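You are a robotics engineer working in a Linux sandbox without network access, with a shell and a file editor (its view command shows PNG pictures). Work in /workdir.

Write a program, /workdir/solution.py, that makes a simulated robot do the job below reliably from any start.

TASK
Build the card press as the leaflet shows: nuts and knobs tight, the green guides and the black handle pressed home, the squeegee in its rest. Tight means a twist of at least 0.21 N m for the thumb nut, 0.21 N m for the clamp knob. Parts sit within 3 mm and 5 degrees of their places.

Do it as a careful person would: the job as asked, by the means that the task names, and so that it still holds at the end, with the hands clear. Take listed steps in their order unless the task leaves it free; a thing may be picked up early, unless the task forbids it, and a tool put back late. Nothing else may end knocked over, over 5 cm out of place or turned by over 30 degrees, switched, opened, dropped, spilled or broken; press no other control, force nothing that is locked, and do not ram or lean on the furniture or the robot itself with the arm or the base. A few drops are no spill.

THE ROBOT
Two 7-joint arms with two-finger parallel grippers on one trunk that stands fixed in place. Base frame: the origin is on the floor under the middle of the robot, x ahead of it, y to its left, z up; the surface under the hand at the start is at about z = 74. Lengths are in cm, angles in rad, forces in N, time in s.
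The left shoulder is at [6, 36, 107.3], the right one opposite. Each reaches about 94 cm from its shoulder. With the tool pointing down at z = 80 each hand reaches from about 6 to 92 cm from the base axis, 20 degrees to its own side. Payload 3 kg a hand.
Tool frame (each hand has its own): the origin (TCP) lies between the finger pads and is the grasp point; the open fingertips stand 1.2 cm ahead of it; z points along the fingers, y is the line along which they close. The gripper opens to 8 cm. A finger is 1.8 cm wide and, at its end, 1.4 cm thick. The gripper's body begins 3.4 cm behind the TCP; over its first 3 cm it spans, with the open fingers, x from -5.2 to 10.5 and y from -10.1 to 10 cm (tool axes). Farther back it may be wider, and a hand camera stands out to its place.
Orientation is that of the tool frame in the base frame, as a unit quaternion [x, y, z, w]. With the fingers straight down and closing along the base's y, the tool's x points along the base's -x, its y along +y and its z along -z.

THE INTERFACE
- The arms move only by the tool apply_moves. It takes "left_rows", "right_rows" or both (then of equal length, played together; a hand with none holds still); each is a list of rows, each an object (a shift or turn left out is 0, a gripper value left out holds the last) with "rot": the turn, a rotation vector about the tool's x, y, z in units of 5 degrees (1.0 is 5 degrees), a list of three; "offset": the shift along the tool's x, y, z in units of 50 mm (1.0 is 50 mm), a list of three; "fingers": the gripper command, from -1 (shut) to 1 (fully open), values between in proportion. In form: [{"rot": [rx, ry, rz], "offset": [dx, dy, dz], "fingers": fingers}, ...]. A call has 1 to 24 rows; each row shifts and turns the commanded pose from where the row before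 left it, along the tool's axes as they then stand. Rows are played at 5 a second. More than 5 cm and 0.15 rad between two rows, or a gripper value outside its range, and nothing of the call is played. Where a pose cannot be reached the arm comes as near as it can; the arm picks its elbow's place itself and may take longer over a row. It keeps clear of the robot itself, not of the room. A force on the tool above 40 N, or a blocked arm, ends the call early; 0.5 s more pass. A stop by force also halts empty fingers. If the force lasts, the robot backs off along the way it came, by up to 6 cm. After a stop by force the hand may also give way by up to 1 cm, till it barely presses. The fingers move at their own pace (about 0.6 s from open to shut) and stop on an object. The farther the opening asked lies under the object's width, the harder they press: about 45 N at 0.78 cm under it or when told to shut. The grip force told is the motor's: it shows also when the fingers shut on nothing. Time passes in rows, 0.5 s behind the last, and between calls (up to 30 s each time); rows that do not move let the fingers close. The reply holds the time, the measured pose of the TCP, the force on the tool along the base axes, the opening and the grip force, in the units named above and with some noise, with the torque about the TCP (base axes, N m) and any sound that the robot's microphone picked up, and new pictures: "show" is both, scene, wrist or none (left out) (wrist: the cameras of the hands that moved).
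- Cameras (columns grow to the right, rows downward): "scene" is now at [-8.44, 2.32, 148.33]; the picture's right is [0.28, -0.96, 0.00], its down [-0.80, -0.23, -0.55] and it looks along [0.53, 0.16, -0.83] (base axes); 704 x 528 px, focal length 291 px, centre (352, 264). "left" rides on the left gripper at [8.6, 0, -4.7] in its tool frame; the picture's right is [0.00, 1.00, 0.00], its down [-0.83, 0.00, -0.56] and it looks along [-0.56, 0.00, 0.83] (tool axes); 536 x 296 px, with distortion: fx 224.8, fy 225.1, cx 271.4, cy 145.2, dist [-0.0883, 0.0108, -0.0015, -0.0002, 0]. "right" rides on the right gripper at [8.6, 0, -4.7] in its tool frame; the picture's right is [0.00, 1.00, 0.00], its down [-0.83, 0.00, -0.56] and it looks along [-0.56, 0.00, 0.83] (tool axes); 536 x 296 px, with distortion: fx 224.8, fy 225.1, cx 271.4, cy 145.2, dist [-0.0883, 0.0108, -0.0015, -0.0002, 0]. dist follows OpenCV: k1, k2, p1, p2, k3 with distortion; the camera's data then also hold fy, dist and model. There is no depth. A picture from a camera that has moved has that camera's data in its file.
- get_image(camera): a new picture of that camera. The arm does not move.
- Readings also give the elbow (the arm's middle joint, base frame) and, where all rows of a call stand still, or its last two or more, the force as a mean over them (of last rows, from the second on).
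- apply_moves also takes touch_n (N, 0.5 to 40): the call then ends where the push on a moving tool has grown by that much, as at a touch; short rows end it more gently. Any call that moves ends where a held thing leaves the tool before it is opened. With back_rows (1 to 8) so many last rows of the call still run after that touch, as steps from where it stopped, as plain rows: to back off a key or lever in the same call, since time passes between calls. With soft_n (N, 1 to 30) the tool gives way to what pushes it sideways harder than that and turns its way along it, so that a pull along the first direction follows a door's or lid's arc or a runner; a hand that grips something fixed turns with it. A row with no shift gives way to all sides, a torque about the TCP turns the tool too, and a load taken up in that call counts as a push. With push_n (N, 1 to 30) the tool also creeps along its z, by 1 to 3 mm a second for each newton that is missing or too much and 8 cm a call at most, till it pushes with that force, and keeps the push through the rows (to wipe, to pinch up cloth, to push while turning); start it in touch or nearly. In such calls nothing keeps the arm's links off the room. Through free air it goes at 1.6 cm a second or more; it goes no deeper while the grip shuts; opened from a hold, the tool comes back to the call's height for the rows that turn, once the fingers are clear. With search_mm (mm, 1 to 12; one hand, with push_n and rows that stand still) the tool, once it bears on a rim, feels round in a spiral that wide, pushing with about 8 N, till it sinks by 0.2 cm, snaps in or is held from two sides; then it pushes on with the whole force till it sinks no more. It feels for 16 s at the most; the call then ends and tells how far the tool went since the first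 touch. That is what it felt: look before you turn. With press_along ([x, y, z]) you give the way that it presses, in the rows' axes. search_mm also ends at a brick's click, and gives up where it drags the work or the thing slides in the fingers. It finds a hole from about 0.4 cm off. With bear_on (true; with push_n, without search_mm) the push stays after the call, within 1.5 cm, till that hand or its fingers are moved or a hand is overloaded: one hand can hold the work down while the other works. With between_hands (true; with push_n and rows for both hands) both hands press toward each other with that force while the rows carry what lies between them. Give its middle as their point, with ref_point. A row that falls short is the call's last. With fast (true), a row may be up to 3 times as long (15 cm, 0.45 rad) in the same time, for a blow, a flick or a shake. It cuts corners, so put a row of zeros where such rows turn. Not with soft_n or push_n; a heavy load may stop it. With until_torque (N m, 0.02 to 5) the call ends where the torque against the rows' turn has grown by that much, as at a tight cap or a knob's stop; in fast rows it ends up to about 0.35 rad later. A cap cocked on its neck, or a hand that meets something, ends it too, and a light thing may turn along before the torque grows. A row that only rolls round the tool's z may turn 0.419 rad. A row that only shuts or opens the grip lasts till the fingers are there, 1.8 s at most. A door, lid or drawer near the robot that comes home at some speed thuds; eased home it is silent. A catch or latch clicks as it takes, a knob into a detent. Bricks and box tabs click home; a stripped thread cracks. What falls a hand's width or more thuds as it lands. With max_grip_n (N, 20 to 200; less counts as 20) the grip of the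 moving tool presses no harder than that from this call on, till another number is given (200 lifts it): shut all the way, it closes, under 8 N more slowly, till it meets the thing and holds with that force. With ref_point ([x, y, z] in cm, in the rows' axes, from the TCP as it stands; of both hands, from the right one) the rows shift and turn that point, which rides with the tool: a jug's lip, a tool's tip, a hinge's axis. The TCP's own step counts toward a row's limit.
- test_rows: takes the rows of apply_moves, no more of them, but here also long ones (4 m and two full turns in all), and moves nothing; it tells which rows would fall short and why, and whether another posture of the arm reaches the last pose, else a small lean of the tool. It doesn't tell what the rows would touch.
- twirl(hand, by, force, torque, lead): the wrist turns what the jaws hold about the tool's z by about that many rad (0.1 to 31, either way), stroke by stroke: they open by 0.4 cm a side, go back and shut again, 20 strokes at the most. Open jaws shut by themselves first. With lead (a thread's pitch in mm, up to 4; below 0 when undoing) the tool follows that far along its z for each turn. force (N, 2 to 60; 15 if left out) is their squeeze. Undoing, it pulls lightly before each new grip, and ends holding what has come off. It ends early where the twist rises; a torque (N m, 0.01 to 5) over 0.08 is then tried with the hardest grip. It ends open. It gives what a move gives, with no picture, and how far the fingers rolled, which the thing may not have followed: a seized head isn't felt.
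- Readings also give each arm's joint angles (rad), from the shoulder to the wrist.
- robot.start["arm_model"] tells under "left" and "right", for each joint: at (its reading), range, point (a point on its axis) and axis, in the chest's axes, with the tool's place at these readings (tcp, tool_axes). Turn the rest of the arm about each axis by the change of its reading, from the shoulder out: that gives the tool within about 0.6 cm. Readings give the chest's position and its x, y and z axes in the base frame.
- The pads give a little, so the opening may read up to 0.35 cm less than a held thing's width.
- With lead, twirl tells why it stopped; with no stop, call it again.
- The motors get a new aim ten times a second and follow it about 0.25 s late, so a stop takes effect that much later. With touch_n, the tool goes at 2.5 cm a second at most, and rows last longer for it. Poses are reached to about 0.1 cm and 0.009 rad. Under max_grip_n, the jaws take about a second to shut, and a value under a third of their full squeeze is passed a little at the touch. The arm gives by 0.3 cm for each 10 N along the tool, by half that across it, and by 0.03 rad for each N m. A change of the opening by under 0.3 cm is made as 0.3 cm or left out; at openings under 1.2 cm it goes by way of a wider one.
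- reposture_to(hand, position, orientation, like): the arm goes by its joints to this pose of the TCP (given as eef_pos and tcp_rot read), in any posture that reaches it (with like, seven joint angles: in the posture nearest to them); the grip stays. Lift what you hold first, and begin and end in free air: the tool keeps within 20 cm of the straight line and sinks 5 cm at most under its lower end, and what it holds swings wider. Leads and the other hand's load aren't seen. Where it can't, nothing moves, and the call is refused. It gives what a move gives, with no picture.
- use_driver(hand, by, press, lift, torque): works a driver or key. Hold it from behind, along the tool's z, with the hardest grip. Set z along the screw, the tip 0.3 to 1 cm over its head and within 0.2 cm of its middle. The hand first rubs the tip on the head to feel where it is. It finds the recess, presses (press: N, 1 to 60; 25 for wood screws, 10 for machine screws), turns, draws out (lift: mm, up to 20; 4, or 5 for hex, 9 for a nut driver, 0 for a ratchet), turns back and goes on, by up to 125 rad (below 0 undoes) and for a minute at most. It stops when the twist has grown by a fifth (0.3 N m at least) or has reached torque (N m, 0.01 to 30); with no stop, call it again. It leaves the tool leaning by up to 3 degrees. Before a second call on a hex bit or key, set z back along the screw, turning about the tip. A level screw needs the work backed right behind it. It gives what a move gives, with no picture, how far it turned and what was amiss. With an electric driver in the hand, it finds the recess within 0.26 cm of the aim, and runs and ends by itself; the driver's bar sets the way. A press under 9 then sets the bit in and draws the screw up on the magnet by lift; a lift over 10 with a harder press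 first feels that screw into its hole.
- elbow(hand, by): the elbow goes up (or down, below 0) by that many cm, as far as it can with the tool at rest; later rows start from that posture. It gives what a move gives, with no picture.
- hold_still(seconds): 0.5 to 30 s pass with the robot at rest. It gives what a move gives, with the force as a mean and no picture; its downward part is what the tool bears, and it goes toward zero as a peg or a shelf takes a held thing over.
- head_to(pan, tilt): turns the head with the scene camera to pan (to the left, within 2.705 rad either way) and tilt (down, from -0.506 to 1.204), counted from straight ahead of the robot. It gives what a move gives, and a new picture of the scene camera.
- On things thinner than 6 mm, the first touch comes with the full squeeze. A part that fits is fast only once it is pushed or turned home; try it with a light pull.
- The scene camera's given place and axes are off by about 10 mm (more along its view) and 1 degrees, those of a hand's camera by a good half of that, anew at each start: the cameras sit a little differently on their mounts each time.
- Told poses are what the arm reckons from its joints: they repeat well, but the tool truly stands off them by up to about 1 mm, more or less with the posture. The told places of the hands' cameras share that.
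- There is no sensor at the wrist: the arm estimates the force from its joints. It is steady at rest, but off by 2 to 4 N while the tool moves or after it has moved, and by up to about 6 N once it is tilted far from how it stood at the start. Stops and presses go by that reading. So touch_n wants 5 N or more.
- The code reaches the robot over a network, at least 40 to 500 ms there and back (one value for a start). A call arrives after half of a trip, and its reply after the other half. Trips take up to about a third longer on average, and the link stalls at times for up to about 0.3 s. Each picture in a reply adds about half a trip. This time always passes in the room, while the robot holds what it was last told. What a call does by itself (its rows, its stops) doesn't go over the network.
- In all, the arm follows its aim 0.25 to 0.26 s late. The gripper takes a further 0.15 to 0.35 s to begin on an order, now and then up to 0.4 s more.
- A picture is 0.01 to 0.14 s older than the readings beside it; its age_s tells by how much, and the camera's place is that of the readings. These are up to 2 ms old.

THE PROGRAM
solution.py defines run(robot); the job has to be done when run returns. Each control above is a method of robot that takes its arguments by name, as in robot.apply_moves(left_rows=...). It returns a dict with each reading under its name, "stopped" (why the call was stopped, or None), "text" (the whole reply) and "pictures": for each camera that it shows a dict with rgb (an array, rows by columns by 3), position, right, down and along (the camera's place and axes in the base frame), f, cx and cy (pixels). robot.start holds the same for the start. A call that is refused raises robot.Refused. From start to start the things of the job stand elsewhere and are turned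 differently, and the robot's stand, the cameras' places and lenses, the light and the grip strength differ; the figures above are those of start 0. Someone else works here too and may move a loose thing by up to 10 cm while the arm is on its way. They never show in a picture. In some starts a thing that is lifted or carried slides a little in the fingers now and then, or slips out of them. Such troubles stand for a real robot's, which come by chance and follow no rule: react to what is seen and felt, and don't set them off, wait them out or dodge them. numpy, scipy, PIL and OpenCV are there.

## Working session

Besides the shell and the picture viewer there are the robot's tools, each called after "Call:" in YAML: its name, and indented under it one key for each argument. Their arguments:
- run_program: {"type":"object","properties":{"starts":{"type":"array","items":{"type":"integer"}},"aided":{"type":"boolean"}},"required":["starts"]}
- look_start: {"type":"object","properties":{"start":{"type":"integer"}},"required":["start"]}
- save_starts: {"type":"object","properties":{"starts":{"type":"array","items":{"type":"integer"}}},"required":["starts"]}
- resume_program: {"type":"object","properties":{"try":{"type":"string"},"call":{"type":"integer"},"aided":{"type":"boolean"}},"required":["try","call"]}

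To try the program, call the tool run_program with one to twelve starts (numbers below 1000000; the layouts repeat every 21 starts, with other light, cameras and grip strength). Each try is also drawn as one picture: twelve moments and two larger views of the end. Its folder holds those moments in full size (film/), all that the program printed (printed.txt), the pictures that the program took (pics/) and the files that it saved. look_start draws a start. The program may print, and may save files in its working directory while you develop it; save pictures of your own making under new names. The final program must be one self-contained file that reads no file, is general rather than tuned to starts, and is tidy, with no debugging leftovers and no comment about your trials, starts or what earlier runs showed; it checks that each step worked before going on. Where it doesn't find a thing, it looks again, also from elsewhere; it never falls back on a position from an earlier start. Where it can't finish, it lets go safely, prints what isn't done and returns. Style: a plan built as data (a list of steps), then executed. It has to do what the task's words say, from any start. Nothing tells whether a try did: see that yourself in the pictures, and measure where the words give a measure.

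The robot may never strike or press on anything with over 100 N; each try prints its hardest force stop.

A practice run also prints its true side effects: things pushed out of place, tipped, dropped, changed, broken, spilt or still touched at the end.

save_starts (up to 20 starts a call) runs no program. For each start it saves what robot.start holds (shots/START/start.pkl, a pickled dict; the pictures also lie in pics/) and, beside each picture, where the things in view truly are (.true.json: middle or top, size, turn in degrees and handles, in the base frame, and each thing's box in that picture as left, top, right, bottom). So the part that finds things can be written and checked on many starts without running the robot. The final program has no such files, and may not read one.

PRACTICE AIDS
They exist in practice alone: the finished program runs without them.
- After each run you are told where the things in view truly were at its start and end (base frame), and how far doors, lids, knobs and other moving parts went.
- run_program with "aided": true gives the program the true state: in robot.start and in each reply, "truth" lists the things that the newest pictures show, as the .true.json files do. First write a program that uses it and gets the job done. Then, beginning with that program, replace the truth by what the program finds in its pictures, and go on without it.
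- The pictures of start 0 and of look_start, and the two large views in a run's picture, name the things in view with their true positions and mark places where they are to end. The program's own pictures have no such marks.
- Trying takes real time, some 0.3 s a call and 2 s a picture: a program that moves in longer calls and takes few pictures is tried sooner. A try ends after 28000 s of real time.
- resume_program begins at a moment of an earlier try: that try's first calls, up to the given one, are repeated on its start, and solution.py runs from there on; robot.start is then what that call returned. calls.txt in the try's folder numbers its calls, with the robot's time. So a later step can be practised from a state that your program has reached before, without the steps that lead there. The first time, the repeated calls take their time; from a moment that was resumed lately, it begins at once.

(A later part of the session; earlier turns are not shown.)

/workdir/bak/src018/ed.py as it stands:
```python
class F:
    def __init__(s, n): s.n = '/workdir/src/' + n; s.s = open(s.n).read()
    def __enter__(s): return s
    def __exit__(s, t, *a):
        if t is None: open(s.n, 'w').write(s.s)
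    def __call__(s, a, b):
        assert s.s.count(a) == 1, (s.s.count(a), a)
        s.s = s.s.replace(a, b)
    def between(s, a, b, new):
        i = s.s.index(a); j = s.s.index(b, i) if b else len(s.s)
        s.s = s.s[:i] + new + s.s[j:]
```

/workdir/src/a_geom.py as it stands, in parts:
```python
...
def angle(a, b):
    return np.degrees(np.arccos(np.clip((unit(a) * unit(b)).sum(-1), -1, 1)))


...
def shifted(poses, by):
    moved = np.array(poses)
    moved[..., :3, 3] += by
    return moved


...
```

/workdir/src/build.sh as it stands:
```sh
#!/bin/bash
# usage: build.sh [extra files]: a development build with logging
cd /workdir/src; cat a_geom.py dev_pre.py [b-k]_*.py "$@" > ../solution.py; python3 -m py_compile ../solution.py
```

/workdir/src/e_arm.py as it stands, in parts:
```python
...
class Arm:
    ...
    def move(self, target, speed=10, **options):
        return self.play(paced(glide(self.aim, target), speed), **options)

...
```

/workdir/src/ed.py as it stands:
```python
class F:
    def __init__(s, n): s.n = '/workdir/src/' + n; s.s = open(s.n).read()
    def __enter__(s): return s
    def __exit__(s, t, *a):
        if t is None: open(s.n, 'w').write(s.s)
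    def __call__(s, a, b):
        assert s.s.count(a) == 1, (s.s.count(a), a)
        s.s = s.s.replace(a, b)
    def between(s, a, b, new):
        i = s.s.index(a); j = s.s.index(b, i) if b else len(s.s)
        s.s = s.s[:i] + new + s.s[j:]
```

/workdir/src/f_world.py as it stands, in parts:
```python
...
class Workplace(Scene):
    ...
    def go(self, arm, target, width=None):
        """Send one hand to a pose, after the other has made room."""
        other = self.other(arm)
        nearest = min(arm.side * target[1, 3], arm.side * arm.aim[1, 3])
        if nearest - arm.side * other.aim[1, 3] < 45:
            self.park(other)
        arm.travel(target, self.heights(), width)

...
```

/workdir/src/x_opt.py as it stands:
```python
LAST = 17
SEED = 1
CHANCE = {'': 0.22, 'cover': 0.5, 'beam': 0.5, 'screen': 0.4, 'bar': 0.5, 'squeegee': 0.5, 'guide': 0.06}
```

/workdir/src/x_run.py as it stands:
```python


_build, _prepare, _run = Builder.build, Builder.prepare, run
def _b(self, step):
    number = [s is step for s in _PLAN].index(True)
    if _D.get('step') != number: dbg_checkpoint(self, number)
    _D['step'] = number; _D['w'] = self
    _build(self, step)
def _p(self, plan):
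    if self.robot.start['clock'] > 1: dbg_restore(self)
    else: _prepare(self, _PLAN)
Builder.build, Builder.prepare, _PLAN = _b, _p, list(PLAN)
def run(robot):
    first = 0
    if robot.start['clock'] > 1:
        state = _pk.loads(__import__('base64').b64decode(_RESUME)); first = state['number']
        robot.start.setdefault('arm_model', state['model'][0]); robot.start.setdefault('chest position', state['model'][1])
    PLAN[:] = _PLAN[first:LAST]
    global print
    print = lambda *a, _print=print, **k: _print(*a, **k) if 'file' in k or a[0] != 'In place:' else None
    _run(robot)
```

```bash
cd /workdir/runs && ls | tail -5; for r in 019_start2 019_start5; do echo == $r; grep -n -B4 -A2 "force" $r/log.txt | grep -v "^--" | cut -c1-260 | head -60; done
```

```text
018_start7
018_start8
018_start9
019_start2
019_start5
== 019_start2
91-[72 143 130] drag block 0.0 left [ 39.9  -16.85  78.  ] tilt 0.0/0 yaw -150.0 [ 39.9  -16.85  75.83] [3.5 0.  0. ]
92-[73 148 132]     r 12   [ 39.99 -57.96 103.96] e [-0.01  0.04 -0.04] [0.3 0.1 0. ] F [-0.  0. -1.] T [-0.01 -0.03 -0.03] w 8.0 0 J-5/-25/-27
93-[74 153 134]     l 24 {'width': 0}  [ 39.57 -12.14  81.39] e [ 0.03 -0.05  0.06] [ 0.3  0.2 -0.3] F [-0.  1.  0.] T [-0.13  0.05  0.22] w 0.0 22 J27/34/27
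94-[75 154 135]     l 3 {'width': 0}  [ 39.89 -16.83  80.56] e [-0.01  0.02  0.06] [0.1 0.1 0.3] F [-0.  1.  1.] T [-0.14 -0.02  0.07] w 0.0 20 J30/41/28
95:[76 157 137]     l 11 {'touch_n': 5}  [ 39.87 -16.94  78.07] e [-0.03 -0.09  0.57] [0.1 0.1 0.3] F [0. 1. 1.] T [0.04 0.   0.34] w 0.0 21 J31/44/27 stopped in row 11 (left hand): the force on the tool changed by as much as was asked; the commanded pose now 
96-[77 159 140]     l 8 {'touch_n': 18}  [ 43.48 -17.02  78.27] e [ 0.11 -0.08  0.35] [-0.3  0.1  0. ] F [-1. -1.  9.] T [ 0.13 -0.01  0.15] w 0.0 21 J30/46/27
97-[78 160 141]     l 3   [ 43.45 -16.89  80.95] e [0.08 0.06 0.03] [-0.1 -0.1 -0.5] F [ 1.  1. -1.] T [0.03 0.15 0.05] w 0.0 21 J28/43/28
111-[89 183 153] measure block 0.75 [0.7 0.7] [43.68 -6.74 75.84] tilt 0.0/-109 yaw -77.8 moved [ 0.03  0.03 -0.02] mid [43.68 -6.74 75.84]
112-[89 183 154] drag block 0.0 left [43.68 -6.74 78.01] tilt 0.0/0 yaw -60.0 [43.68 -6.74 75.84] [-3.23 -1.34  0.  ]
113-[90 187 156]     r 14   [ 39.95 -58.01 103.96] e [-0.05 -0.01 -0.04] [ 0.2 -0.1  0. ] F [ 1. -0. -1.] T [ 0.01  0.09 -0.17] w 8.0 0 J1/-27/-33
114-[91 192 158]     l 21 {'width': 0}  [43.74 -6.64 80.17] e [ 0.06  0.1  -0.34] [0.2 0.1 0.3] F [1. 2. 1.] T [-0.18  0.07  0.29] w 0.0 21 J19/34/28
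115:[92 194 160]     l 11 {'touch_n': 5}  [43.8  -6.65 78.08] e [0.12 0.09 0.57] [0.2 0.1 0.3] F [0. 1. 1.] T [-0.01  0.13  0.13] w 0.0 21 J21/36/26 stopped in row 10 (left hand): the force on the tool changed by as much as was asked; the commanded pose now li
116-[93 197 163]     l 8 {'touch_n': 18}  [40.67 -7.95 78.04] e [0.1  0.04 0.11] [-0.  -0.3  0.2] F [5. 3. 6.] T [-0.11  0.15  0.17] w 0.0 21 J23/35/26
117-[94 198 164]     l 3   [40.49 -7.94 80.85] e [-0.08  0.05 -0.08] [0. 0. 0.] F [ 0.  0. -1.] T [-0.03  0.11  0.19] w 0.0 21 J21/32/29
128-[103 220 176]     l 1  v44 [35.47 41.66 90.76] e [ 0.04  0.06 -0.01] [-0.2 -0.1 -0.2] F [ 1. -0.  1.] T [0.11 0.13 0.09] w 8.0 0 J-27/-22/16
129-[103 220 178] measure beam 0.49 [0.41 0.49] [37.53 42.04 75.89] tilt 0.0/3 yaw -0.1 moved [ 0.    0.01 -0.  ] mid [36.43 42.04 77.09]
130-[103 220 178] drag beam 4.35 left [36.83 42.04 78.09] tilt 0.0/0 yaw -60.0 [36.43 42.04 77.09] [3.5 0.  0. ]
131-[104 226 181]     l 17 {'width': 0}  [36.93 42.04 80.59] e [0.1 0.  0. ] [-0.1 -0.1 -0.3] F [-0.  0.  1.] T [-0.01  0.02  0.29] w 0.0 22 J-24/3/12
132:[105 228 182]     l 11 {'touch_n': 5}  [36.86 42.04 78.1 ] e [0.03 0.   0.51] [-0.1 -0.1 -0.1] F [0. 2. 0.] T [-0.07  0.04  0.15] w 0.99 0 J-19/10/3 stops so far: 1, the hardest at 40 N stopped in row 11 (left hand): the force on the tool passed its limit 
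133:[106 230 183]     l 8 {'touch_n': 18}  [38.05 42.05 78.12] e [-2.31  0.01  0.17] [ 0. -0. -0.] F [ 0.  0. -0.] T [-0.06  0.03  0.13] w 0.0 0 J-19/11/4 stops so far: 2, the hardest at 40 N stopped in row 5 (left hand): the force on the tool passed its limit
134-[107 231 184]     l 3   [38.04 42.06 81.04] e [-0.01  0.01 -0.08] [-0.1 -0.1 -0. ] F [-1.  0.  1.] T [ 0.04 -0.22  0.16] w 0.0 0 J-28/3/16 stops so far: 2, the hardest at 40 N
135-[108 232 184]     r 3   [40.57 -8.27 87.08] e [-0.04 -0.01 -0.01] [ 0.2 -0.  -0.2] F [ 0. -1. -1.] T [ 0.12  0.08 -0.13] w 8.0 0 J7/5/31 stops so far: 2, the hardest at 40 N
148-[117 251 196]     r 11   [ 39.86 -58.12 103.83] e [-0.14 -0.12 -0.17] [ 0.3 -0.2 -0.2] F [ 1. -2. -2.] T [0.26 0.1  0.09] w 8.0 0 J-10/-25/-23 stops so far: 2, the hardest at 40 N
149-[118 257 199]     l 24 {'width': 0}  [ 45.33 -15.08  81.14] e [ 0.04 -0.03  0.03] [-0.   0.3 -0.1] F [ 0.  0. -0.] T [0.06 0.06 0.25] w 0.0 21 J16/47/39 stops so far: 2, the hardest at 40 N
150-[119 258 200]     l 5 {'width': 0}  [ 46.5  -24.94  79.32] e [-0.    0.01 -0.09] [0.2 0.3 0.1] F [1. 0. 0.] T [0.2  0.01 0.1 ] w 0.0 21 J28/63/40 stops so far: 2, the hardest at 40 N
151-[120 260 200]     l elbow {'by': 20}  [ 46.44 -24.96  79.42] e [-0.06 -0.01  0.01] [ 0.  -0.1 -0.3] F [-0.  1. -0.] T [-0.1   0.01  0.19] w 0.0 22 J40/56/22 left hand out of reach, approached as far as the arm can: row 1 stops so far: 2, the hardest at 40 
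152:[121 262 202]     l 11 {'touch_n': 5}  [ 46.47 -24.99  77.02] e [-0.03 -0.04  0.61] [ 0.1 -0.1  0.1] F [-1.  1.  2.] T [-0.1   0.04  0.25] w 0.0 21 J42/58/20 stops so far: 2, the hardest at 40 N stopped in row 11 (left hand): the force on the tool changed 
153-[122 264 205]     l 8 {'touch_n': 18}  [ 46.47 -21.57  77.01] e [ 0.   -0.08  0.14] [-0.2 -0.1  0.1] F [ 1. -3.  4.] T [0.04 0.03 0.21] w 0.0 21 J38/54/20 stops so far: 2, the hardest at 40 N
154-[123 266 206]     l 3   [ 46.48 -21.38  79.81] e [ 0.01  0.11 -0.06] [-0.  -0.   0.1] F [ 0.  1. -1.] T [-0.01 -0.02  0.18] w 0.0 21 J37/50/21 stops so far: 2, the hardest at 40 N
165-[132 287 217]     r 1  v52 [ 55.69 -35.27  82.63] e [ 0.02 -0.02  0.03] [ 0.4  0.  -0.2] F [ 0. -1. -0.] T [ 0.07  0.09 -0.07] w 8.0 0 J3/18/-2 stops so far: 2, the hardest at 40 N
166-[132 287 217] measure cover 0.59 [0.5 0.6] [ 56.04 -35.76  74.44] tilt 0.0/-43 yaw 6.3 moved [0.07 0.03 0.02] mid [ 56.04 -35.76  74.44]
167-[132 287 217] drag cover 0.5 right [ 56.04 -35.76  76.05] tilt 0.0/0 yaw 30.0 [ 56.04 -35.76  74.44] [-0.  -3.5  0. ]
168-[133 290 219]     r 12 {'width': 0}  [ 56.02 -35.74  78.62] e [-0.02  0.02  0.07] [ 0.1 -0.1  0. ] F [ 0. -0. -0.] T [-0.04 -0.01  0.07] w 0.0 21 J-12/25/11 stops so far: 2, the hardest at 40 N
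169:[134 293 220]     r 11 {'touch_n': 5}  [ 56.03 -35.74  76.11] e [-0.01  0.02  0.56] [ 0.1 -0.1 -0.2] F [ 0. -2.  0.] T [0.21 0.02 0.19] w 0.0 21 J-11/29/9 stops so far: 2, the hardest at 40 N stopped in row 11 (right hand): the force on the tool changed by
170-[135 296 222]     r 8 {'touch_n': 18}  [ 56.05 -39.32  76.08] e [ 0.02 -0.08  0.12] [0. 0. 0.] F [-0.  0.  4.] T [0.1  0.11 0.03] w 0.0 21 J-15/29/9 stops so far: 2, the hardest at 40 N
171-[136 297 222]     r 3   [ 56.02 -39.31  78.93] e [-0.01 -0.07 -0.03] [0. 0. 0.] F [ 1. -1. -0.] T [ 0.16  0.01 -0.11] w 0.0 21 J-17/25/11 stops so far: 2, the hardest at 40 N
182-[144 311 230] measure nut 0.71 [0.67 0.65] [49.09 -7.44 75.86] tilt 0.0/-117 yaw 0.5 moved [ 0.03  0.   -0.01] mid [49.09 -7.44 75.61]
183-[144 311 231] drag nut 0.0 left [49.09 -7.44 77.56] tilt 0.0/0 yaw 0.0 [49.09 -7.44 75.61] [-3.5  0.   0. ]
184-[145 316 232]     r 15   [ 39.99 -58.   104.05] e [-0.01  0.    0.05] [-0.1 -0.  -0.1] F [ 0. -1.  0.] T [ 0.03  0.11 -0.18] w 7.97 0 J-32/-23/-1 stops so far: 2, the hardest at 40 N
185-[146 320 234]     l 21 {'width': 0}  [49.37 -7.34 79.74] e [ 0.28  0.1  -0.32] [0.  0.1 0.3] F [0. 2. 0.] T [-0.15 -0.01  0.19] w 0.0 22 J26/37/19 stops so far: 2, the hardest at 40 N
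186:[147 323 236]     l 11 {'touch_n': 5}  [49.45 -7.34 77.62] e [0.36 0.1  0.56] [0.  0.1 0.3] F [-0.  0.  2.] T [-0.06  0.1   0.32] w 0.0 21 J27/40/18 stops so far: 2, the hardest at 40 N stopped in row 10 (left hand): the force on the tool changed by as muc
187-[148 325 239]     l 8 {'touch_n': 18}  [45.81 -7.37 77.47] e [-0.14 -0.03 -0.  ] [0. 0. 0.] F [1. 0. 1.] T [0.13 0.14 0.  ] w 0.0 21 J29/37/17 stops so far: 2, the hardest at 40 N
188-[149 326 239]     l 3   [45.87 -7.36 80.42] e [-0.08 -0.02 -0.05] [0. 0. 0.] F [ 0. -0. -0.] T [ 0.13 -0.03  0.09] w 0.0 21 J28/33/19 stops so far: 2, the hardest at 40 N
202-[159 349 250] measure nut 0.72 [0.62 0.71] [34.76 -5.64 75.92] tilt 0.0/-19 yaw 30.2 moved [0.   0.02 0.05] mid [34.76 -5.64 75.67]
203-[159 349 250] drag nut 0.15 left [34.76 -5.64 77.62] tilt 0.0/0 yaw -30.0 [34.76 -5.64 75.67] [ 2.47 -2.47  0.  ]
204-[160 353 252]     r 15   [ 40.19 -58.12 103.82] e [ 0.19 -0.12 -0.18] [ 0.3 -0.2  0.3] F [ 0. -1. -1.] T [0.18 0.1  0.03] w 7.97 0 J9/-29/-40 stops so far: 2, the hardest at 40 N
205-[161 358 254]     l 21 {'width': 0}  [34.59 -5.69 80.09] e [-0.17 -0.05 -0.03] [ 0.   0.1 -0.1] F [ 0.  1. -0.] T [0.07 0.21 0.36] w 0.0 21 J29/25/23 stops so far: 2, the hardest at 40 N
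206:[162 361 256]     l 11 {'touch_n': 5}  [34.71 -5.69 77.61] e [-0.05 -0.05  0.49] [-0.1  0.  -0.1] F [0. 0. 2.] T [0.02 0.08 0.05] w 0.0 21 J32/29/20 stops so far: 2, the hardest at 40 N stopped in row 11 (left hand): the force on the tool changed by as muc
207-[163 363 258]     l 8 {'touch_n': 18}  [37.19 -8.09 77.42] e [ 0.01  0.07 -0.04] [0.  0.  0.1] F [-1.  1.  1.] T [-0.01  0.12  0.24] w 0.0 21 J32/32/20 stops so far: 2, the hardest at 40 N
208-[164 364 259]     l 3   [37.12 -8.09 80.39] e [-0.07  0.07 -0.07] [ 0. -0.  0.] F [-0.  0. -0.] T [-0.03  0.05  0.  ] w 0.0 21 J30/28/23 stops so far: 2, the hardest at 40 N
222-[174 388 271] measure guide 0.73 [0.66 0.69] [ 31.88 -36.32  75.21] tilt 114.0/-42 yaw 138.3 moved [ 0.   -0.01  0.  ] mid [ 32.12 -36.53  75.06]
223-[174 388 271] drag guide 9.66 right [ 32.21 -36.32  77.83] tilt 25.0/0 yaw 0.0 [ 32.12 -36.53  75.06] [-2.47 -2.47  0.  ]
224-[175 394 274]     r 24 {'width': 0}  [ 32.69 -35.85  80.55] e [ 0.07 -0.05  0.01] [ 0.3 -0.  -0.1] F [ 2. -0. -1.] T [ 0.05  0.32 -0.24] w 0.0 20 J-4/3/6 stops so far: 2, the hardest at 40 N
225-[176 396 275]     r 7 {'width': 0}  [ 32.2  -36.35  80.37] e [-0.01 -0.03  0.04] [ 0.4 -0.   0.1] F [ 2. -0. -1.] T [ 0.19  0.25 -0.07] w 0.0 21 J-4/3/3 stops so far: 2, the hardest at 40 N
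226:[177 399 276]     r 11 {'touch_n': 5}  [ 32.3  -36.33  77.85] e [ 0.09 -0.01  0.52] [ 0.4 -0.   0.4] F [ 0. -0. -1.] T [ 0.05  0.04 -0.07] w 0.0 21 J-4/9/3 stops so far: 2, the hardest at 40 N stopped in row 11 (right hand): the force on the tool changed b
227-[178 401 277]     r 8 {'touch_n': 18}  [ 29.7  -38.85  77.71] e [-0.13 -0.05  0.01] [-0.  0. -0.] F [ 1.  0. -1.] T [ 0.    0.12 -0.15] w 0.0 21 J-6/8/-0 stops so far: 2, the hardest at 40 N
228-[179 402 278]     r 3   [ 29.73 -38.84  80.72] e [-0.1  -0.01  0.02] [ 0.  -0.1 -0. ] F [ 0. -0. -2.] T [-0.05 -0.09 -0.03] w 0.0 21 J-6/0/-0 stops so far: 2, the hardest at 40 N
243-[189 428 292] drag guide 6.51 left [ 33.25 -31.13  77.63] tilt 25.0/30 yaw -150.0 [ 33.14 -31.22  75.12] [-0.  -3.5  0. ]
244-[190 434 294]     r 17   [ 39.91 -57.97 104.14] e [-0.09  0.03  0.14] [-0.1 -0.2 -0.1] F [ 0. -2. -1.] T [ 0.24 -0.02 -0.09] w 8.0 0 J-43/-23/10 stops so far: 2, the hardest at 40 N
245-[191 439 296]     l 24 {'width': 0}  [ 33.57 -26.42  80.88] e [ 0.03  0.16 -0.29] [ 0.2 -0.3 -0.1] F [0. 1. 2.] T [0.05 0.05 0.28] w 0.0 21 J43/47/22 stops so far: 2, the hardest at 40 N
== 019_start5
94-[76 164 134] measure block 0.81 [0.77 0.73] [53.02  4.05 75.84] tilt 0.0/80 yaw 86.1 moved [ 0.04 -0.01  0.  ] mid [53.02  4.05 75.84]
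95-[76 164 134] drag block 0.0 right [53.02  4.05 78.01] tilt 0.0/0 yaw 30.0 [53.02  4.05 75.84] [-3.5  0.   0. ]
96-[77 170 137]     l 19   [ 40.12  74.04 103.98] e [ 0.14  0.04 -0.  ] [-0.1 -0.2 -0.2] F [ 3. -2.  1.] T [-0.01  0.2   0.07] w 8.01 0 J-28/-5/-20
97-[78 174 139]     r 17 {'width': 0}  [53.02  4.02 80.41] e [ 0.   -0.03 -0.1 ] [ 0.1 -0.1 -0.5] F [-0. -0.  0.] T [ 0.02 -0.13  0.01] w 0.0 24 J39/35/1
98:[79 177 140]     r 11 {'touch_n': 5}  [53.05  4.02 78.  ] e [ 0.03 -0.03  0.49] [-0.  -0.   0.1] F [0. 0. 1.] T [-0.02 -0.03  0.02] w 0.0 24 J39/38/1 stopped in row 11 (right hand): the force on the tool changed by as much as was asked; the commanded pose n
99-[80 179 144]     r 8 {'touch_n': 18}  [49.64  4.07 78.02] e [0.09 0.05 0.17] [ 0.2 -0.2  0.1] F [ 3. -0.  2.] T [ 0.11 -0.07 -0.07] w 0.0 25 J41/35/1
100-[81 181 145]     r 3   [49.5   4.02 80.87] e [-0.05  0.    0.02] [0.1 0.  0. ] F [ 2.  0. -0.] T [-0.13  0.3  -0.04] w 0.0 24 J41/31/2
114-[91 208 160] drag block 0.02 left [ 54.93 -21.6   78.09] tilt 0.0/0 yaw 180.0 [ 54.93 -21.6   75.64] [-3.23 -1.34  0.  ]
115-[92 212 162]     r 12   [ 39.8  -57.97 103.92] e [-0.18  0.03 -0.06] [ 0.2 -0.  -0.1] F [1. 1. 0.] T [-0.12  0.13  0.12] w 8.01 0 J-22/-23/-10
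116-[93 218 164]     l 24 {'width': 0}  [ 54.42 -20.17  81.06] e [-0.28 -0.01  0.12] [-0.1 -0.1 -0.5] F [ 3. -2. -2.] T [ 0.18  0.15 -0.05] w 0.0 19 J48/53/2
117-[94 219 165]     l 1 {'width': 0}  [ 54.69 -21.62  80.76] e [-0.24 -0.02  0.17] [-0.1 -0.1 -0.5] F [ 3.  1. -1.] T [-0.21  0.17 -0.09] w 0.0 19 J48/56/3
118:[95 222 167]     l 11 {'touch_n': 5}  [ 54.66 -21.63  78.06] e [-0.27 -0.03  0.47] [-0.2 -0.1 -0.5] F [2. 0. 1.] T [-0.03  0.22 -0.09] w 0.0 19 J48/59/3 stopped in row 11 (left hand): the force on the tool changed by as much as was asked; the commanded pos
119-[96 224 169]     l 8 {'touch_n': 18}  [ 51.49 -23.05  77.88] e [ 0.06 -0.08 -0.03] [ 0. -0. -0.] F [ 4. -0. -0.] T [0.02 0.19 0.05] w 0.0 19 J50/58/3
120-[97 226 169]     l 3   [ 51.49 -22.96  80.86] e [ 0.06 -0.   -0.05] [-0.   0.   0.1] F [ 3.  1. -2.] T [-0.13  0.16 -0.05] w 0.0 19 J50/54/4
132-[107 249 182]     l 1  v44 [39.55 48.99 91.83] e [0.03 0.01 0.04] [ 0.2 -0.   0.1] F [ 2. -0.  1.] T [ 0.03  0.18 -0.04] w 7.94 0 J-7/-17/-16
133-[107 249 182] measure beam 0.61 [0.59 0.55] [42.55 51.96 75.88] tilt 0.0/77 yaw -0.0 moved [-0.03  0.    0.07] mid [41.45 51.96 77.08]
134-[107 249 183] drag beam 2.28 left [41.85 51.96 78.08] tilt 0.0/0 yaw 60.0 [41.45 51.96 77.08] [0.  3.5 0. ]
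135-[108 252 184]     l 5 {'width': 0}  [41.84 52.   80.52] e [-0.01  0.04 -0.06] [ 0.  -0.3  0.1] F [ 2. -0.  0.] T [0.08 0.2  0.03] w 0.0 24 J-7/11/-14
136:[109 255 186]     l 11 {'touch_n': 5}  [41.85 51.98 78.15] e [-0.    0.02  0.57] [ 0.2 -0.3  0. ] F [2. 1. 0.] T [0.   0.12 0.09] w 0.0 24 J-10/16/-10 stopped in row 11 (left hand): the force on the tool changed by as much as was asked; the commanded pose 
137-[110 257 188]     l 8 {'touch_n': 18}  [41.85 55.49 78.1 ] e [0.   0.01 0.1 ] [-0.   0.   0.1] F [ 2. -4.  8.] T [ 0.03  0.16 -0.07] w 0.0 24 J-15/17/-10
138-[111 258 189]     l 3   [41.84 55.45 80.96] e [-0.   -0.03 -0.04] [-0.1  0.2 -0. ] F [ 2. -2.  0.] T [ 0.27  0.14 -0.11] w 0.0 25 J-11/12/-15
150-[120 275 199] measure cover 0.77 [0.71 0.73] [ 39.74 -12.2   75.43] tilt 0.0/100 yaw 91.4 moved [0.   0.04 0.05] mid [ 39.74 -12.2   75.43]
151-[120 275 200] drag cover 0.0 left [ 39.74 -12.2   77.04] tilt 0.0/0 yaw 150.0 [ 39.74 -12.2   75.43] [3.5 0.  0. ]
152-[121 279 201]     r 13   [ 39.78 -57.98 104.04] e [-0.2   0.02  0.06] [ 0.1 -0.1 -0.5] F [-0.  1.  1.] T [-0.13 -0.04  0.  ] w 8.01 0 J-16/-24/-17
153-[122 284 204]     l 22 {'width': 0}  [ 39.72 -12.23  79.51] e [-0.02 -0.03 -0.03] [ 0.2  0.2 -0. ] F [ 3. -2. -1.] T [ 0.34 -0.05 -0.11] w 0.0 24 J53/32/2
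154:[123 287 206]     l 11 {'touch_n': 5}  [ 39.75 -12.15  77.02] e [0.01 0.05 0.48] [0.1 0.2 0.1] F [ 4. -3. -0.] T [ 0.3   0.24 -0.01] w 0.0 24 J53/36/2 stopped in row 11 (left hand): the force on the tool changed by as much as was asked; the commanded pose 
155:[124 289 209]     l 8 {'touch_n': 18}  [ 41.99 -12.18  77.03] e [-1.26 -0.03  0.16] [ 0.   0.1 -0. ] F [ 4. -1.  0.] T [ 0.11  0.38 -0.15] w 0.0 1 J51/37/2 stops so far: 1, the hardest at 40 N stopped in row 7 (left hand): the force on the tool passed its 
156-[125 291 209]     l 3   [ 42.04 -12.16  79.98] e [ 0.05  0.02 -0.05] [-0.  -0.1  0. ] F [ 4. -2. -1.] T [ 0.41  0.24 -0.01] w 0.0 0 J50/33/3 stops so far: 1, the hardest at 40 N
157-[126 296 212]     l 24   [ 40.28  61.12 100.31] e [-0.   -0.02 -0.1 ] [-0.3  0.  -0.1] F [ 5. -2. -0.] T [ 0.08  0.32 -0.22] w 0.0 0 J-3/-19/-33 stops so far: 1, the hardest at 40 N
170-[135 314 221] measure cover 0.79 [0.79 0.69] [50.95 -4.19 75.42] tilt 0.0/-165 yaw 52.5 moved [-0.02  0.06  0.09] mid [50.95 -4.19 75.42]
171-[135 314 221] drag cover 0.0 left [50.95 -4.19 77.03] tilt 0.0/0 yaw -60.0 [50.95 -4.19 75.42] [-3.5  0.   0. ]
172-[136 319 223]     r 15   [ 39.8  -57.96 104.04] e [-0.18  0.04  0.06] [ 0.1 -0.2 -0. ] F [-1.  1.  1.] T [-0.26  0.    0.01] w 8.01 0 J-16/-24/-17 stops so far: 1, the hardest at 40 N
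173-[137 323 225]     l 20 {'width': 0}  [50.92 -4.27 79.51] e [-0.03 -0.08 -0.02] [ 0.1 -0.1 -0.3] F [ 2. -1. -1.] T [ 0.17  0.02 -0.06] w 0.0 0 J38/34/3 stops so far: 1, the hardest at 40 N
174:[138 326 227]     l 11 {'touch_n': 5}  [50.96 -4.26 77.01] e [ 0.01 -0.07  0.48] [ 0.1 -0.1 -0.3] F [ 2. -2. -1.] T [ 0.14  0.27 -0.04] w 0.0 0 J38/37/3 stops so far: 1, the hardest at 40 N stopped in row 11 (left hand): the force on the tool changed by as
175-[139 328 230]     l 8 {'touch_n': 18}  [47.47 -4.27 77.01] e [ 0.01 -0.01  0.15] [-0.2 -0.  -0. ] F [2. 0. 5.] T [ 0.09  0.16 -0.07] w 0.0 0 J40/35/3 stops so far: 1, the hardest at 40 N
176-[140 330 231]     l 3   [47.43 -4.15 79.86] e [-0.03  0.11  0.  ] [-0.  -0.   0.2] F [ 4. -1. -0.] T [ 0.11  0.37 -0.15] w 0.0 0 J40/31/4 stops so far: 1, the hardest at 40 N
189-[149 351 243] drag nut 0.16 right [42.97 -0.53 77.65] tilt 0.0/0 yaw -150.0 [42.97 -0.53 75.7 ] [-1.34  3.23  0.  ]
190-[150 357 245]     r 24 {'width': 0}  [43.33 -0.88 80.7 ] e [ 0.   -0.03  0.06] [-0.3 -0.4 -0. ] F [-2. -1.  2.] T [ 0.11 -0.19 -0.06] w 0.0 24 J-9/35/48 stops so far: 1, the hardest at 40 N
191-[151 360 247]     r 11 {'width': 0}  [42.96 -0.51 80.19] e [-0.01  0.02  0.04] [ 0.  -0.1  0.3] F [ 0. -0. -0.] T [-0.01 -0.13  0.1 ] w 0.0 24 J-18/44/57 stops so far: 1, the hardest at 40 N
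192-[152 361 248]     r elbow {'by': 20}  [43.   -0.52 80.15] e [0.03 0.01 0.  ] [ 0.1 -0.1  0. ] F [-0. -0.  1.] T [-0.04 -0.1   0.06] w 0.0 24 J15/26/26 right hand out of reach, approached as far as the arm can: row 1 stops so far: 1, the hardest at 40 N
193:[153 364 250]     r 11 {'touch_n': 5}  [43.   -0.52 77.56] e [0.03 0.01 0.41] [ 0.  -0.1  0. ] F [-1.  0.  2.] T [-0.12 -0.03  0.08] w 0.0 24 J17/30/23 stops so far: 1, the hardest at 40 N stopped in row 11 (right hand): the force on the tool changed by as
194-[154 366 253]     r 8 {'touch_n': 18}  [41.62  2.69 77.53] e [-0.04 -0.02  0.12] [-0.1  0.1 -0. ] F [ 0. -0.  7.] T [-0.19  0.08  0.06] w 0.0 24 J20/32/23 stops so far: 1, the hardest at 40 N
195-[155 368 254]     r 3   [41.62  2.66 80.38] e [-0.04 -0.05 -0.03] [-0.  0. -0.] F [0. 1. 1.] T [-0.18 -0.05 -0.05] w 0.0 24 J18/28/27 stops so far: 1, the hardest at 40 N
208-[165 396 268] measure nut 0.69 [0.63 0.66] [30.29  0.98 75.25] tilt 90.0/174 yaw 169.7 moved [-0.01  0.05 -0.02] mid [30.54  0.95 75.25]
209-[165 396 268] drag nut 1.45 right [30.29  0.98 77.82] tilt 0.0/0 yaw 150.0 [30.54  0.95 75.25] [0.  3.5 0. ]
210-[166 401 270]     l 19   [ 39.8   74.05 103.77] e [-0.18  0.05 -0.21] [-0.5  0.2  0.2] F [ 4. -2. -0.] T [ 0.28  0.31 -0.08] w 7.98 0 J28/-16/-74 stops so far: 1, the hardest at 40 N
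211-[167 406 272]     r 21 {'width': 0}  [30.35  0.93 80.2 ] e [ 0.06 -0.05 -0.12] [-0.1 -0.1 -0.1] F [-2. -1.  1.] T [ 0.09 -0.29  0.15] w 0.0 24 J68/16/-10 stops so far: 1, the hardest at 40 N
212:[168 409 274]     r 11 {'touch_n': 5}  [30.34  0.98 77.79] e [0.05 0.   0.47] [-0.1 -0.1 -0.3] F [-0. -2. -1.] T [ 0.2  -0.11  0.09] w 0.0 24 J66/21/-7 stops so far: 1, the hardest at 40 N stopped in row 11 (right hand): the force on the tool changed by as
213-[169 412 275]     r 8 {'touch_n': 18}  [30.46  4.55 77.84] e [0.12 0.07 0.2 ] [-0.  -0.1  0.1] F [0. 0. 5.] T [-0.08 -0.19  0.03] w 0.0 24 J68/23/-7 stops so far: 1, the hardest at 40 N
214-[170 413 276]     r 3   [30.29  4.45 80.61] e [-0.05 -0.03 -0.03] [ 0.1 -0.1  0. ] F [-1.  0.  0.] T [-0.08 -0.06 -0.11] w 0.0 24 J69/19/-8 stops so far: 1, the hardest at 40 N
227-[179 436 288] drag guide 0.76 right [30.17 13.19 77.69] tilt 0.0/0 yaw 180.0 [29.94 13.16 75.13] [ 1.34 -3.23  0.  ]
228-[180 441 290]     l 17   [ 39.86  74.14 103.62] e [-0.12  0.14 -0.36] [-0.3  0.2  0.1] F [ 2. -1.  1.] T [ 0.28  0.1  -0.05] w 7.98 0 J31/-18/-76 stops so far: 1, the hardest at 40 N
229-[181 446 293]     r 24 {'width': 0}  [30.13 12.14 80.56] e [-0.19  0.03  0.02] [-0.3  0.   0.6] F [ 0. -0.  2.] T [ 0.14 -0.14  0.05] w 0.0 24 J76/26/-11 stops so far: 1, the hardest at 40 N
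230-[182 447 293]     r 1 {'width': 0}  [29.99 13.16 80.11] e [-0.18 -0.03 -0.08] [0.  0.1 0.3] F [-1.  0.  1.] T [-0.04 -0.12 -0.02] w 0.0 24 J75/27/-10 stops so far: 1, the hardest at 40 N
231:[183 450 294]     r 11 {'touch_n': 5}  [30.04 13.18 77.69] e [-0.13 -0.01  0.5 ] [0.1 0.1 0.3] F [-1. -1.  0.] T [ 0.12 -0.07  0.07] w 0.0 24 J75/31/-10 stops so far: 1, the hardest at 40 N stopped in row 11 (right hand): the force on the tool changed by a
232-[184 452 296]     r 8 {'touch_n': 18}  [31.46  9.92 77.65] e [ 0.08 -0.03  0.11] [ 0.2  0.  -0. ] F [0. 1. 5.] T [-0.19  0.01  0.04] w 0.0 24 J72/29/-9 stops so far: 1, the hardest at 40 N
233-[185 453 296]     r 3   [31.36  9.89 80.5 ] e [-0.02 -0.05 -0.04] [0. 0. 0.] F [ 0. -2.  0.] T [ 0.06 -0.02  0.06] w 0.0 24 J73/24/-10 stops so far: 1, the hardest at 40 N
248-[197 484 312] measure guide 0.56 [0.48 0.56] [ 42.87 -23.35  75.34] tilt 114.0/113 yaw -34.0 moved [-0.06  0.03  0.09] mid [ 42.74 -23.05  75.2 ]
249-[197 484 312] drag guide 0.41 left [ 42.87 -23.11  77.69] tilt 0.0/0 yaw -90.0 [ 42.74 -23.05  75.2 ] [-2.47 -2.47  0.  ]
250-[198 488 314]     r 12   [ 40.06 -57.93 104.09] e [0.08 0.07 0.11] [ 0.  -0.1  0.3] F [-1.  1.  1.] T [-0.1  -0.07  0.08] w 8.01 0 J-20/-23/-13 stops so far: 1, the hardest at 40 N
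```

```bash
cd /workdir/runs && for r in 017_* 018_* 019_*; do echo -n "$r: "; grep -o "stops so far: [0-9]*, the hardest at [0-9]* N" $r/log.txt | tail -1 | tr '\n' ' '; echo; done; grep -h "passed its limit" 017_*/log.txt 018_*/log.txt 019_*/log.txt | sed -e 's/ e \[[^]]*\] \[[^]]*\]//' | cut -c1-330 | head -20
```

```text
017_start1: 
017_start10: 
017_start11: 
017_start12: 
017_start13: stops so far: 1, the hardest at 42 N 
017_start14: 
017_start16: 
017_start18: 
017_start19: 
017_start20: 
017_start7: 
017_start9: 
018_start0: 
018_start12: 
018_start15: 
018_start17: 
018_start2: 
018_start3: 
018_start4: 
018_start5: 
018_start6: 
018_start7: 
018_start8: 
018_start9: 
019_start2: stops so far: 2, the hardest at 40 N 
019_start5: stops so far: 1, the hardest at 40 N 
[268 912 1289]     l 21 {'touch_n': 29}  [42.95 37.78 80.32] F [ 1. -2.  0.] T [0.3  0.34 0.34] w 1.01 0 heard: snap stops so far: 1, the hardest at 42 N stopped in row 12 (left hand): the force on the tool passed its limit at 42 N (the readings are from after the stop); the commanded pose is now the measured one
[105 228 182]     l 11 {'touch_n': 5}  [36.86 42.04 78.1 ] F [0. 2. 0.] T [-0.07  0.04  0.15] w 0.99 0 J-19/10/3 stops so far: 1, the hardest at 40 N stopped in row 11 (left hand): the force on the tool passed its limit at 40 N (the readings are from after the stop); the commanded pose is now the measured one
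[106 230 183]     l 8 {'touch_n': 18}  [38.05 42.05 78.12] F [ 0.  0. -0.] T [-0.06  0.03  0.13] w 0.0 0 J-19/11/4 stops so far: 2, the hardest at 40 N stopped in row 5 (left hand): the force on the tool passed its limit at 40 N (the readings are from after the stop); the commanded pose is now the measured one
[124 289 209]     l 8 {'touch_n': 18}  [ 41.99 -12.18  77.03] F [ 4. -1.  0.] T [ 0.11  0.38 -0.15] w 0.0 1 J51/37/2 stops so far: 1, the hardest at 40 N stopped in row 7 (left hand): the force on the tool passed its limit at 40 N (the readings are from after the stop); the commanded pose is now the measured one
```

```bash
cd /workdir/src && python3 - <<'E'
from ed import F
with F('h_skill.py') as r:
    r('''            self.go(arm, shifted(tool, 2.5 * Z), 0)
            arm.move(shifted(tool, -0.5 * Z), 1.5, touch_n=5)
            arm.move(shifted(arm.aim, shift - 0.15 * Z), 2.5, touch_n=18)
            part.pose = shifted(part.pose, 0.8 * shift)
''','''            self.go(arm, shifted(tool, 2 * Z), 0)
            arm.move(shifted(tool, -0.5 * Z), 0.7, touch_n=5)
            arm.move(shifted(arm.aim, shift - 0.25 * Z), 1.5, touch_n=18)
            part.pose = shifted(part.pose, 0.55 * shift)
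''')
E
./build.sh x_run.py x_opt.py; export OMP_NUM_THREADS=1 OPENBLAS_NUM_THREADS=1; cat f1.py | head -40; time python3 f1.py 2>&1 | tail -40 | cut -c1-220
```

```text
from m1 import *
NAMES = dict(screen='small screen', beam='hinge beam', bar='clamp bar', squeegee='card squeegee', block='bearing block', nut='thumb nut', knob='clamp knob', guide='screen guide', cover='bearing cover', handle='lifting handle')
COUNT = dict(screen=1, beam=1, bar=1, squeegee=1, block=2, nut=2, knob=2, guide=4, cover=2, handle=1)
def nearest(views, spot, n=5):
    vs = [v for v in views if v.shows(spot[None])[0]]
    return sorted(vs, key=lambda v: length(v.eye - spot))[:n]
def work(k):
    t0 = time.time()
    base, corr, V = loadrun(RUNS[k]); whiten(base, V); T = truth(V); views = V[-18:]
    import solution
    S = Scene(); S.set_fixtures(base, base @ pose([15, 0, TABLE_TOP])); ov = Overview(views, S.mat[:2, 3]); solution.dbg = lambda *a: 0; S.find_leaflet(ov); l2 = S.leaflet
    out = ['== %d leaflet %s score %.2f' % (k, P(inverse(base) @ l2), edge_score(Shape([LEAFLET], spacing=1), l2, views, S.fixtures[:-1]))]
    ims = []; found = []
    for name, kind in KINDS.items():
        t1 = time.time(); solution._ALT.clear(); solids = S.solids()
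        keep = S.search(kind, ov, [S.table + 0.6], [Part(kind) for _ in range(COUNT[name])])
        if len(keep) < COUNT[name]: out.append('!! missing ' + name)
        for n, (sc, at) in enumerate(keep[:COUNT[name] + 1]):
            vs = nearest(views, at[:3, 3])
            second = sorted([round(s, 2) for s, a in solution._ALT if length((a - at)[:3, 3]) < 2 and (angle(a[:3, 2], at[:3, 2]) > 20 or kind.fold == 1 and angle(a[:3, 0], at[:3, 0]) > 20)])[-1:]
            c = carry(at, (kind.shape.corners.min(0) + kind.shape.corners.max(0)) / 2)
            t = min([t for t in T if t['name'] == NAMES[name]], key=lambda t: length(c - t['centre']), default=dict(centre=c))
            tilt = angle(at[:3, 2], Z); err = length(c - t['centre']); dt = tilt - t.get('tilt', 0)
            bad = n < COUNT[name] and (err > 0.45 or abs(dt) > 8 or sc < 0.4 or second and second[0] > sc - .05) or n == COUNT[name] and sc > 0.38
            if bad or VERBOSE: out.append('%s %s %d sc %.2f %s col %.2f err %s tilt %.0f/%s %.1fs' % ('!!' if bad else '  ', name, n, sc, [float(x) for x in second], colour_score(kind, at, vs, solids), c - t['centre'], tilt, t.get('tilt'), time.time() - t1))
            if bad: ims.append(tag(crop(vs[0], kind.shape, at, 160), '%d %s%d %.2f' % (k, name, n, sc)))
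            if n < COUNT[name]: found.append((name, at, sc))
        S.parts += [Part(kind, r[1]) for r in keep[:COUNT[name]]]
    out[0] += ' %.0fs' % (time.time() - t0)
    pickle.dump((base, l2, found), open('/workdir/v/layout%d.pkl' % k, 'wb'))
    return out, ims
if __name__ == '__main__':
    VERBOSE = len(sys.argv) == 2
    from multiprocessing import Pool
    ims = []
    for out, i in Pool(2).imap(work, list(map(int, sys.argv[1:])) or list(RUNS)):
        print('\n'.join(out)); ims += i
    if ims: grid(ims[:60], 10, 'a')
!! cover 1 sc 0.67 [0.65] col 0.95 err [-0.01 -0.07  0.03] tilt 0/0 6.1s
== 5 leaflet [22.13 -0.89 -2.9 ] tilt 0.0/-108 yaw 7.0 score 0.53 44s
!! cover 0 sc 0.72 [0.71] col 0.96 err [-0.06 -0.05  0.04] tilt 180/0 6.0s
!! cover 1 sc 0.72 [0.72] col 0.96 err [-0.07 -0.03  0.09] tilt 0/0 6.0s
== 6 leaflet [22.68  0.77 -2.9 ] tilt 0.0/124 yaw -2.3 score 0.57 48s
!! cover 0 sc 0.75 [0.75] col 0.94 err [ 0.   -0.01  0.03] tilt 0/0 7.6s
== 7 leaflet [23.52  0.06 -2.9 ] tilt 0.0/-56 yaw -0.7 score 0.41 45s
== 8 leaflet [21.37 -1.5  -2.9 ] tilt 0.0/142 yaw 2.7 score 0.45 44s
== 9 leaflet [23.87 -1.53 -2.9 ] tilt 0.0/-105 yaw 2.2 score 0.40 49s
!! bar 0 sc 0.91 [0.91] col 0.96 err [-0.04 -0.01  0.03] tilt 0/0 9.9s
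== 10 leaflet [19.48 -0.25 -2.9 ] tilt 0.0/97 yaw 0.0 score 0.41 52s
!! bar 0 sc 0.83 [0.83] col 0.97 err [-0.01 -0.06  0.08] tilt 0/0 8.1s
!! cover 0 sc 0.75 [0.75] col 0.95 err [ 0.02 -0.1   0.06] tilt 0/0 8.1s
!! cover 1 sc 0.73 [0.73] col 0.95 err [-0.01 -0.1   0.05] tilt 0/0 8.2s
== 11 leaflet [24.57  1.53 -2.9 ] tilt 0.0/120 yaw -5.6 score 0.58 51s
!! bar 0 sc 0.81 [0.79] col 0.98 err [0.01 0.06 0.06] tilt 0/0 8.6s
!! cover 0 sc 0.81 [0.81] col 0.95 err [-0.01  0.06  0.06] tilt 0/0 6.5s
== 12 leaflet [24.31  0.91 -2.9 ] tilt 0.0/36 yaw 2.8 score 0.45 54s
!! bar 0 sc 0.92 [0.92] col 0.98 err [ 0.05  0.07 -0.07] tilt 180/0 10.2s
!! cover 1 sc 0.78 [0.74] col 0.95 err [ 0.03  0.03 -0.05] tilt 0/0 8.1s
== 13 leaflet [23.87 -2.19 -2.9 ] tilt 0.0/111 yaw 3.5 score 0.58 48s
!! cover 0 sc 0.81 [0.81] col 0.94 err [-0.09 -0.01  0.02] tilt 0/0 7.1s
!! cover 1 sc 0.80 [0.8] col 0.94 err [-0.13  0.01  0.02] tilt 0/0 7.1s
== 14 leaflet [19.77  2.1  -2.9 ] tilt 0.0/104 yaw -1.1 score 0.56 47s
!! bar 0 sc 0.87 [0.87] col 0.97 err [-0.03  0.    0.05] tilt 0/0 8.9s
!! cover 0 sc 0.83 [0.82] col 0.94 err [-0.01 -0.    0.08] tilt 0/0 7.2s
== 15 leaflet [21.32 -0.39 -2.9 ] tilt 0.0/-107 yaw 1.6 score 0.43 49s
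!! cover 0 sc 0.75 [0.74] col 0.96 err [-0.04  0.    0.1 ] tilt 0/0 5.1s
!! cover 1 sc 0.68 [0.68] col 0.95 err [-0.04  0.    0.14] tilt 164/16 5.2s
== 16 leaflet [24.61  2.89 -2.9 ] tilt 0.0/157 yaw -3.4 score 0.57 48s
== 17 leaflet [22.79 -0.41 -2.9 ] tilt 0.0/114 yaw -2.2 score 0.47 49s
!! bar 0 sc 0.84 [0.84] col 0.98 err [0.01 0.01 0.04] tilt 180/0 8.3s
!! squeegee 0 sc 0.11 [0.05] col 0.66 err [ -0.86 -62.39  -0.31] tilt 63/0 6.6s
!! cover 0 sc 0.88 [0.83] col 0.96 err [-0.01 -0.    0.05] tilt 0/0 5.9s
== 18 leaflet [23.62 -2.62 -2.9 ] tilt 0.0/-118 yaw 2.2 score 0.52 48s
== 19 leaflet [24.2  -2.61 -2.9 ] tilt 0.0/-101 yaw 1.7 score 0.43 47s
!! cover 0 sc 0.76 [0.76] col 0.96 err [ 0.01 -0.06 -0.01] tilt 180/0 6.4s
!! cover 1 sc 0.68 [0.68] col 0.97 err [-0.01 -0.03 -0.03] tilt 171/9 6.5s
== 20 leaflet [20.57  1.35 -2.9 ] tilt 0.0/-165 yaw -5.4 score 0.49 47s
!! cover 1 sc 0.65 [0.65] col 0.96 err [ 0.   -0.02  0.08] tilt 12/12 7.9s
real	8m50.755s
user	16m46.382s
sys	0m2.844s
```

```bash
cd /workdir/src && export OMP_NUM_THREADS=1 OPENBLAS_NUM_THREADS=1; python3 - <<'E'
from ed import F
with F('f1.py') as r:
    r("and (angle(a[:3, 2], at[:3, 2]) > 20 or", "and (20 < angle(a[:3, 2], at[:3, 2]) < (160 if kind.two_sided else 999) or")
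    r("tilt = angle(at[:3, 2], Z); err", "tilt = angle(at[:3, 2], Z); tilt = min(tilt, 180 - tilt) if kind.two_sided else tilt; err")
E
python3 f1.py 17 2>&1 | cut -c1-200 | grep -E "==|squee|!!"; grep -h "found squeegee" ../runs/018_*/log.txt ../runs/019_*/log.txt | cut -c1-200 | head -30
```

```text
== 17 leaflet [22.79 -0.41 -2.9 ] tilt 0.0/114 yaw -2.2 score 0.47 45s
!! squeegee 0 sc 0.11 [0.05] col 0.66 err [ -0.86 -62.39  -0.31] tilt 63/0 5.9s
[65 105 249] found squeegee 1 0.75 [35.03 51.99 78.54] tilt 2.9/-166 yaw 0.2; 0.15 [ 34.21 -11.56  78.64] tilt 6.3/-86 yaw 1.7;
[63 128 313] found squeegee 1 0.71 [25.44 45.47 77.44] tilt 0.0/-102 yaw 13.2;
[65 125 318] found squeegee 1 0.67 [34.6  46.   77.35] tilt 0.0/-161 yaw 3.0; 0.10 [38.39 -9.88 79.7 ] tilt 90.0/-90 yaw 0.1;
[65 112 281] found squeegee 1 0.76 [40.   46.98 78.53] tilt 2.5/-162 yaw 0.1; 0.21 [ 39.18 -16.59  78.63] tilt 6.3/-83 yaw 1.6;
[1226 3260 6868] found squeegee 1 0.63 [40.49 17.98 80.41] tilt 2.8/-160 yaw 0.4; 0.22 [40.56 18.28 76.57] tilt 7.3/-90 yaw -177.7;
[64 97 243] found squeegee 1 0.76 [29.98 42.02 78.49] tilt 0.0/-154 yaw 0.0; 0.14 [ 30.53 -21.37  77.01] tilt 35.2/180 yaw 0.2;
[65 125 288] found squeegee 1 0.71 [35.04 41.92 78.51] tilt 2.6/-167 yaw 0.2; 0.16 [ 34.25 -21.57  78.72] tilt 9.0/-106 yaw 1.8;
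[63 100 166] found squeegee 1 0.66 [45.01 51.9  78.48] tilt 2.7/-164 yaw 0.3; 0.18 [ 44.24 -11.59  78.79] tilt 9.3/-107 yaw 1.7; 0.16 [44.8  48.99 79.86] tilt 90.0/-81 yaw 8.6;
[65 106 286] found squeegee 1 0.69 [33.01 51.47 78.29] tilt 1.5/-160 yaw 4.9; 0.27 [32.65 48.66 79.92] tilt 83.8/-72 yaw 18.5; 0.18 [ 35.91 -11.49  77.97] tilt 44.9/-1 yaw 0.9;
[65 115 265] found squeegee 1 0.82 [29.97 46.98 78.5 ] tilt 0.0/-144 yaw -0.1; 0.23 [29.16 -7.06 79.18] tilt 3.1/179 yaw 0.2; 0.22 [29.86 43.86 79.65] tilt 90.0/-89 yaw 0.9;
[65 109 213] found squeegee 1 0.74 [35.07 51.96 78.52] tilt 3.0/-170 yaw 0.2; 0.15 [ 34.06 -10.77  79.46] tilt 6.7/113 yaw -1.3;
[63 101 172] found squeegee 1 0.55 [52.11 49.5  78.34] tilt 1.5/-168 yaw 173.7; 0.14 [54.88 -1.4  76.93] tilt 15.6/180 yaw 0.0;
[65 121 290] found squeegee 1 0.76 [29.96 52.   78.49] tilt 0.0/-135 yaw -0.0; 0.27 [29.76 49.08 79.97] tilt 85.8/-90 yaw 0.8; 0.21 [ 29.14 -11.39  78.55] tilt 0.0/-166 yaw -0.0;
[64 98 90] found squeegee 1 0.83 [29.98 41.99 78.49] tilt 0.0/-168 yaw 0.1; 0.16 [29.7  39.14 79.99] tilt 86.6/-90 yaw -0.2; 0.10 [ 29.19 -21.47  78.64] tilt 42.4/-10 yaw 15.1;
[65 107 89] found squeegee 1 0.50 [32.56 51.44 78.32] tilt 0.0/-29 yaw -0.6; 0.12 [ 34.62 -12.01  77.62] tilt 50.1/4 yaw -6.6;
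```

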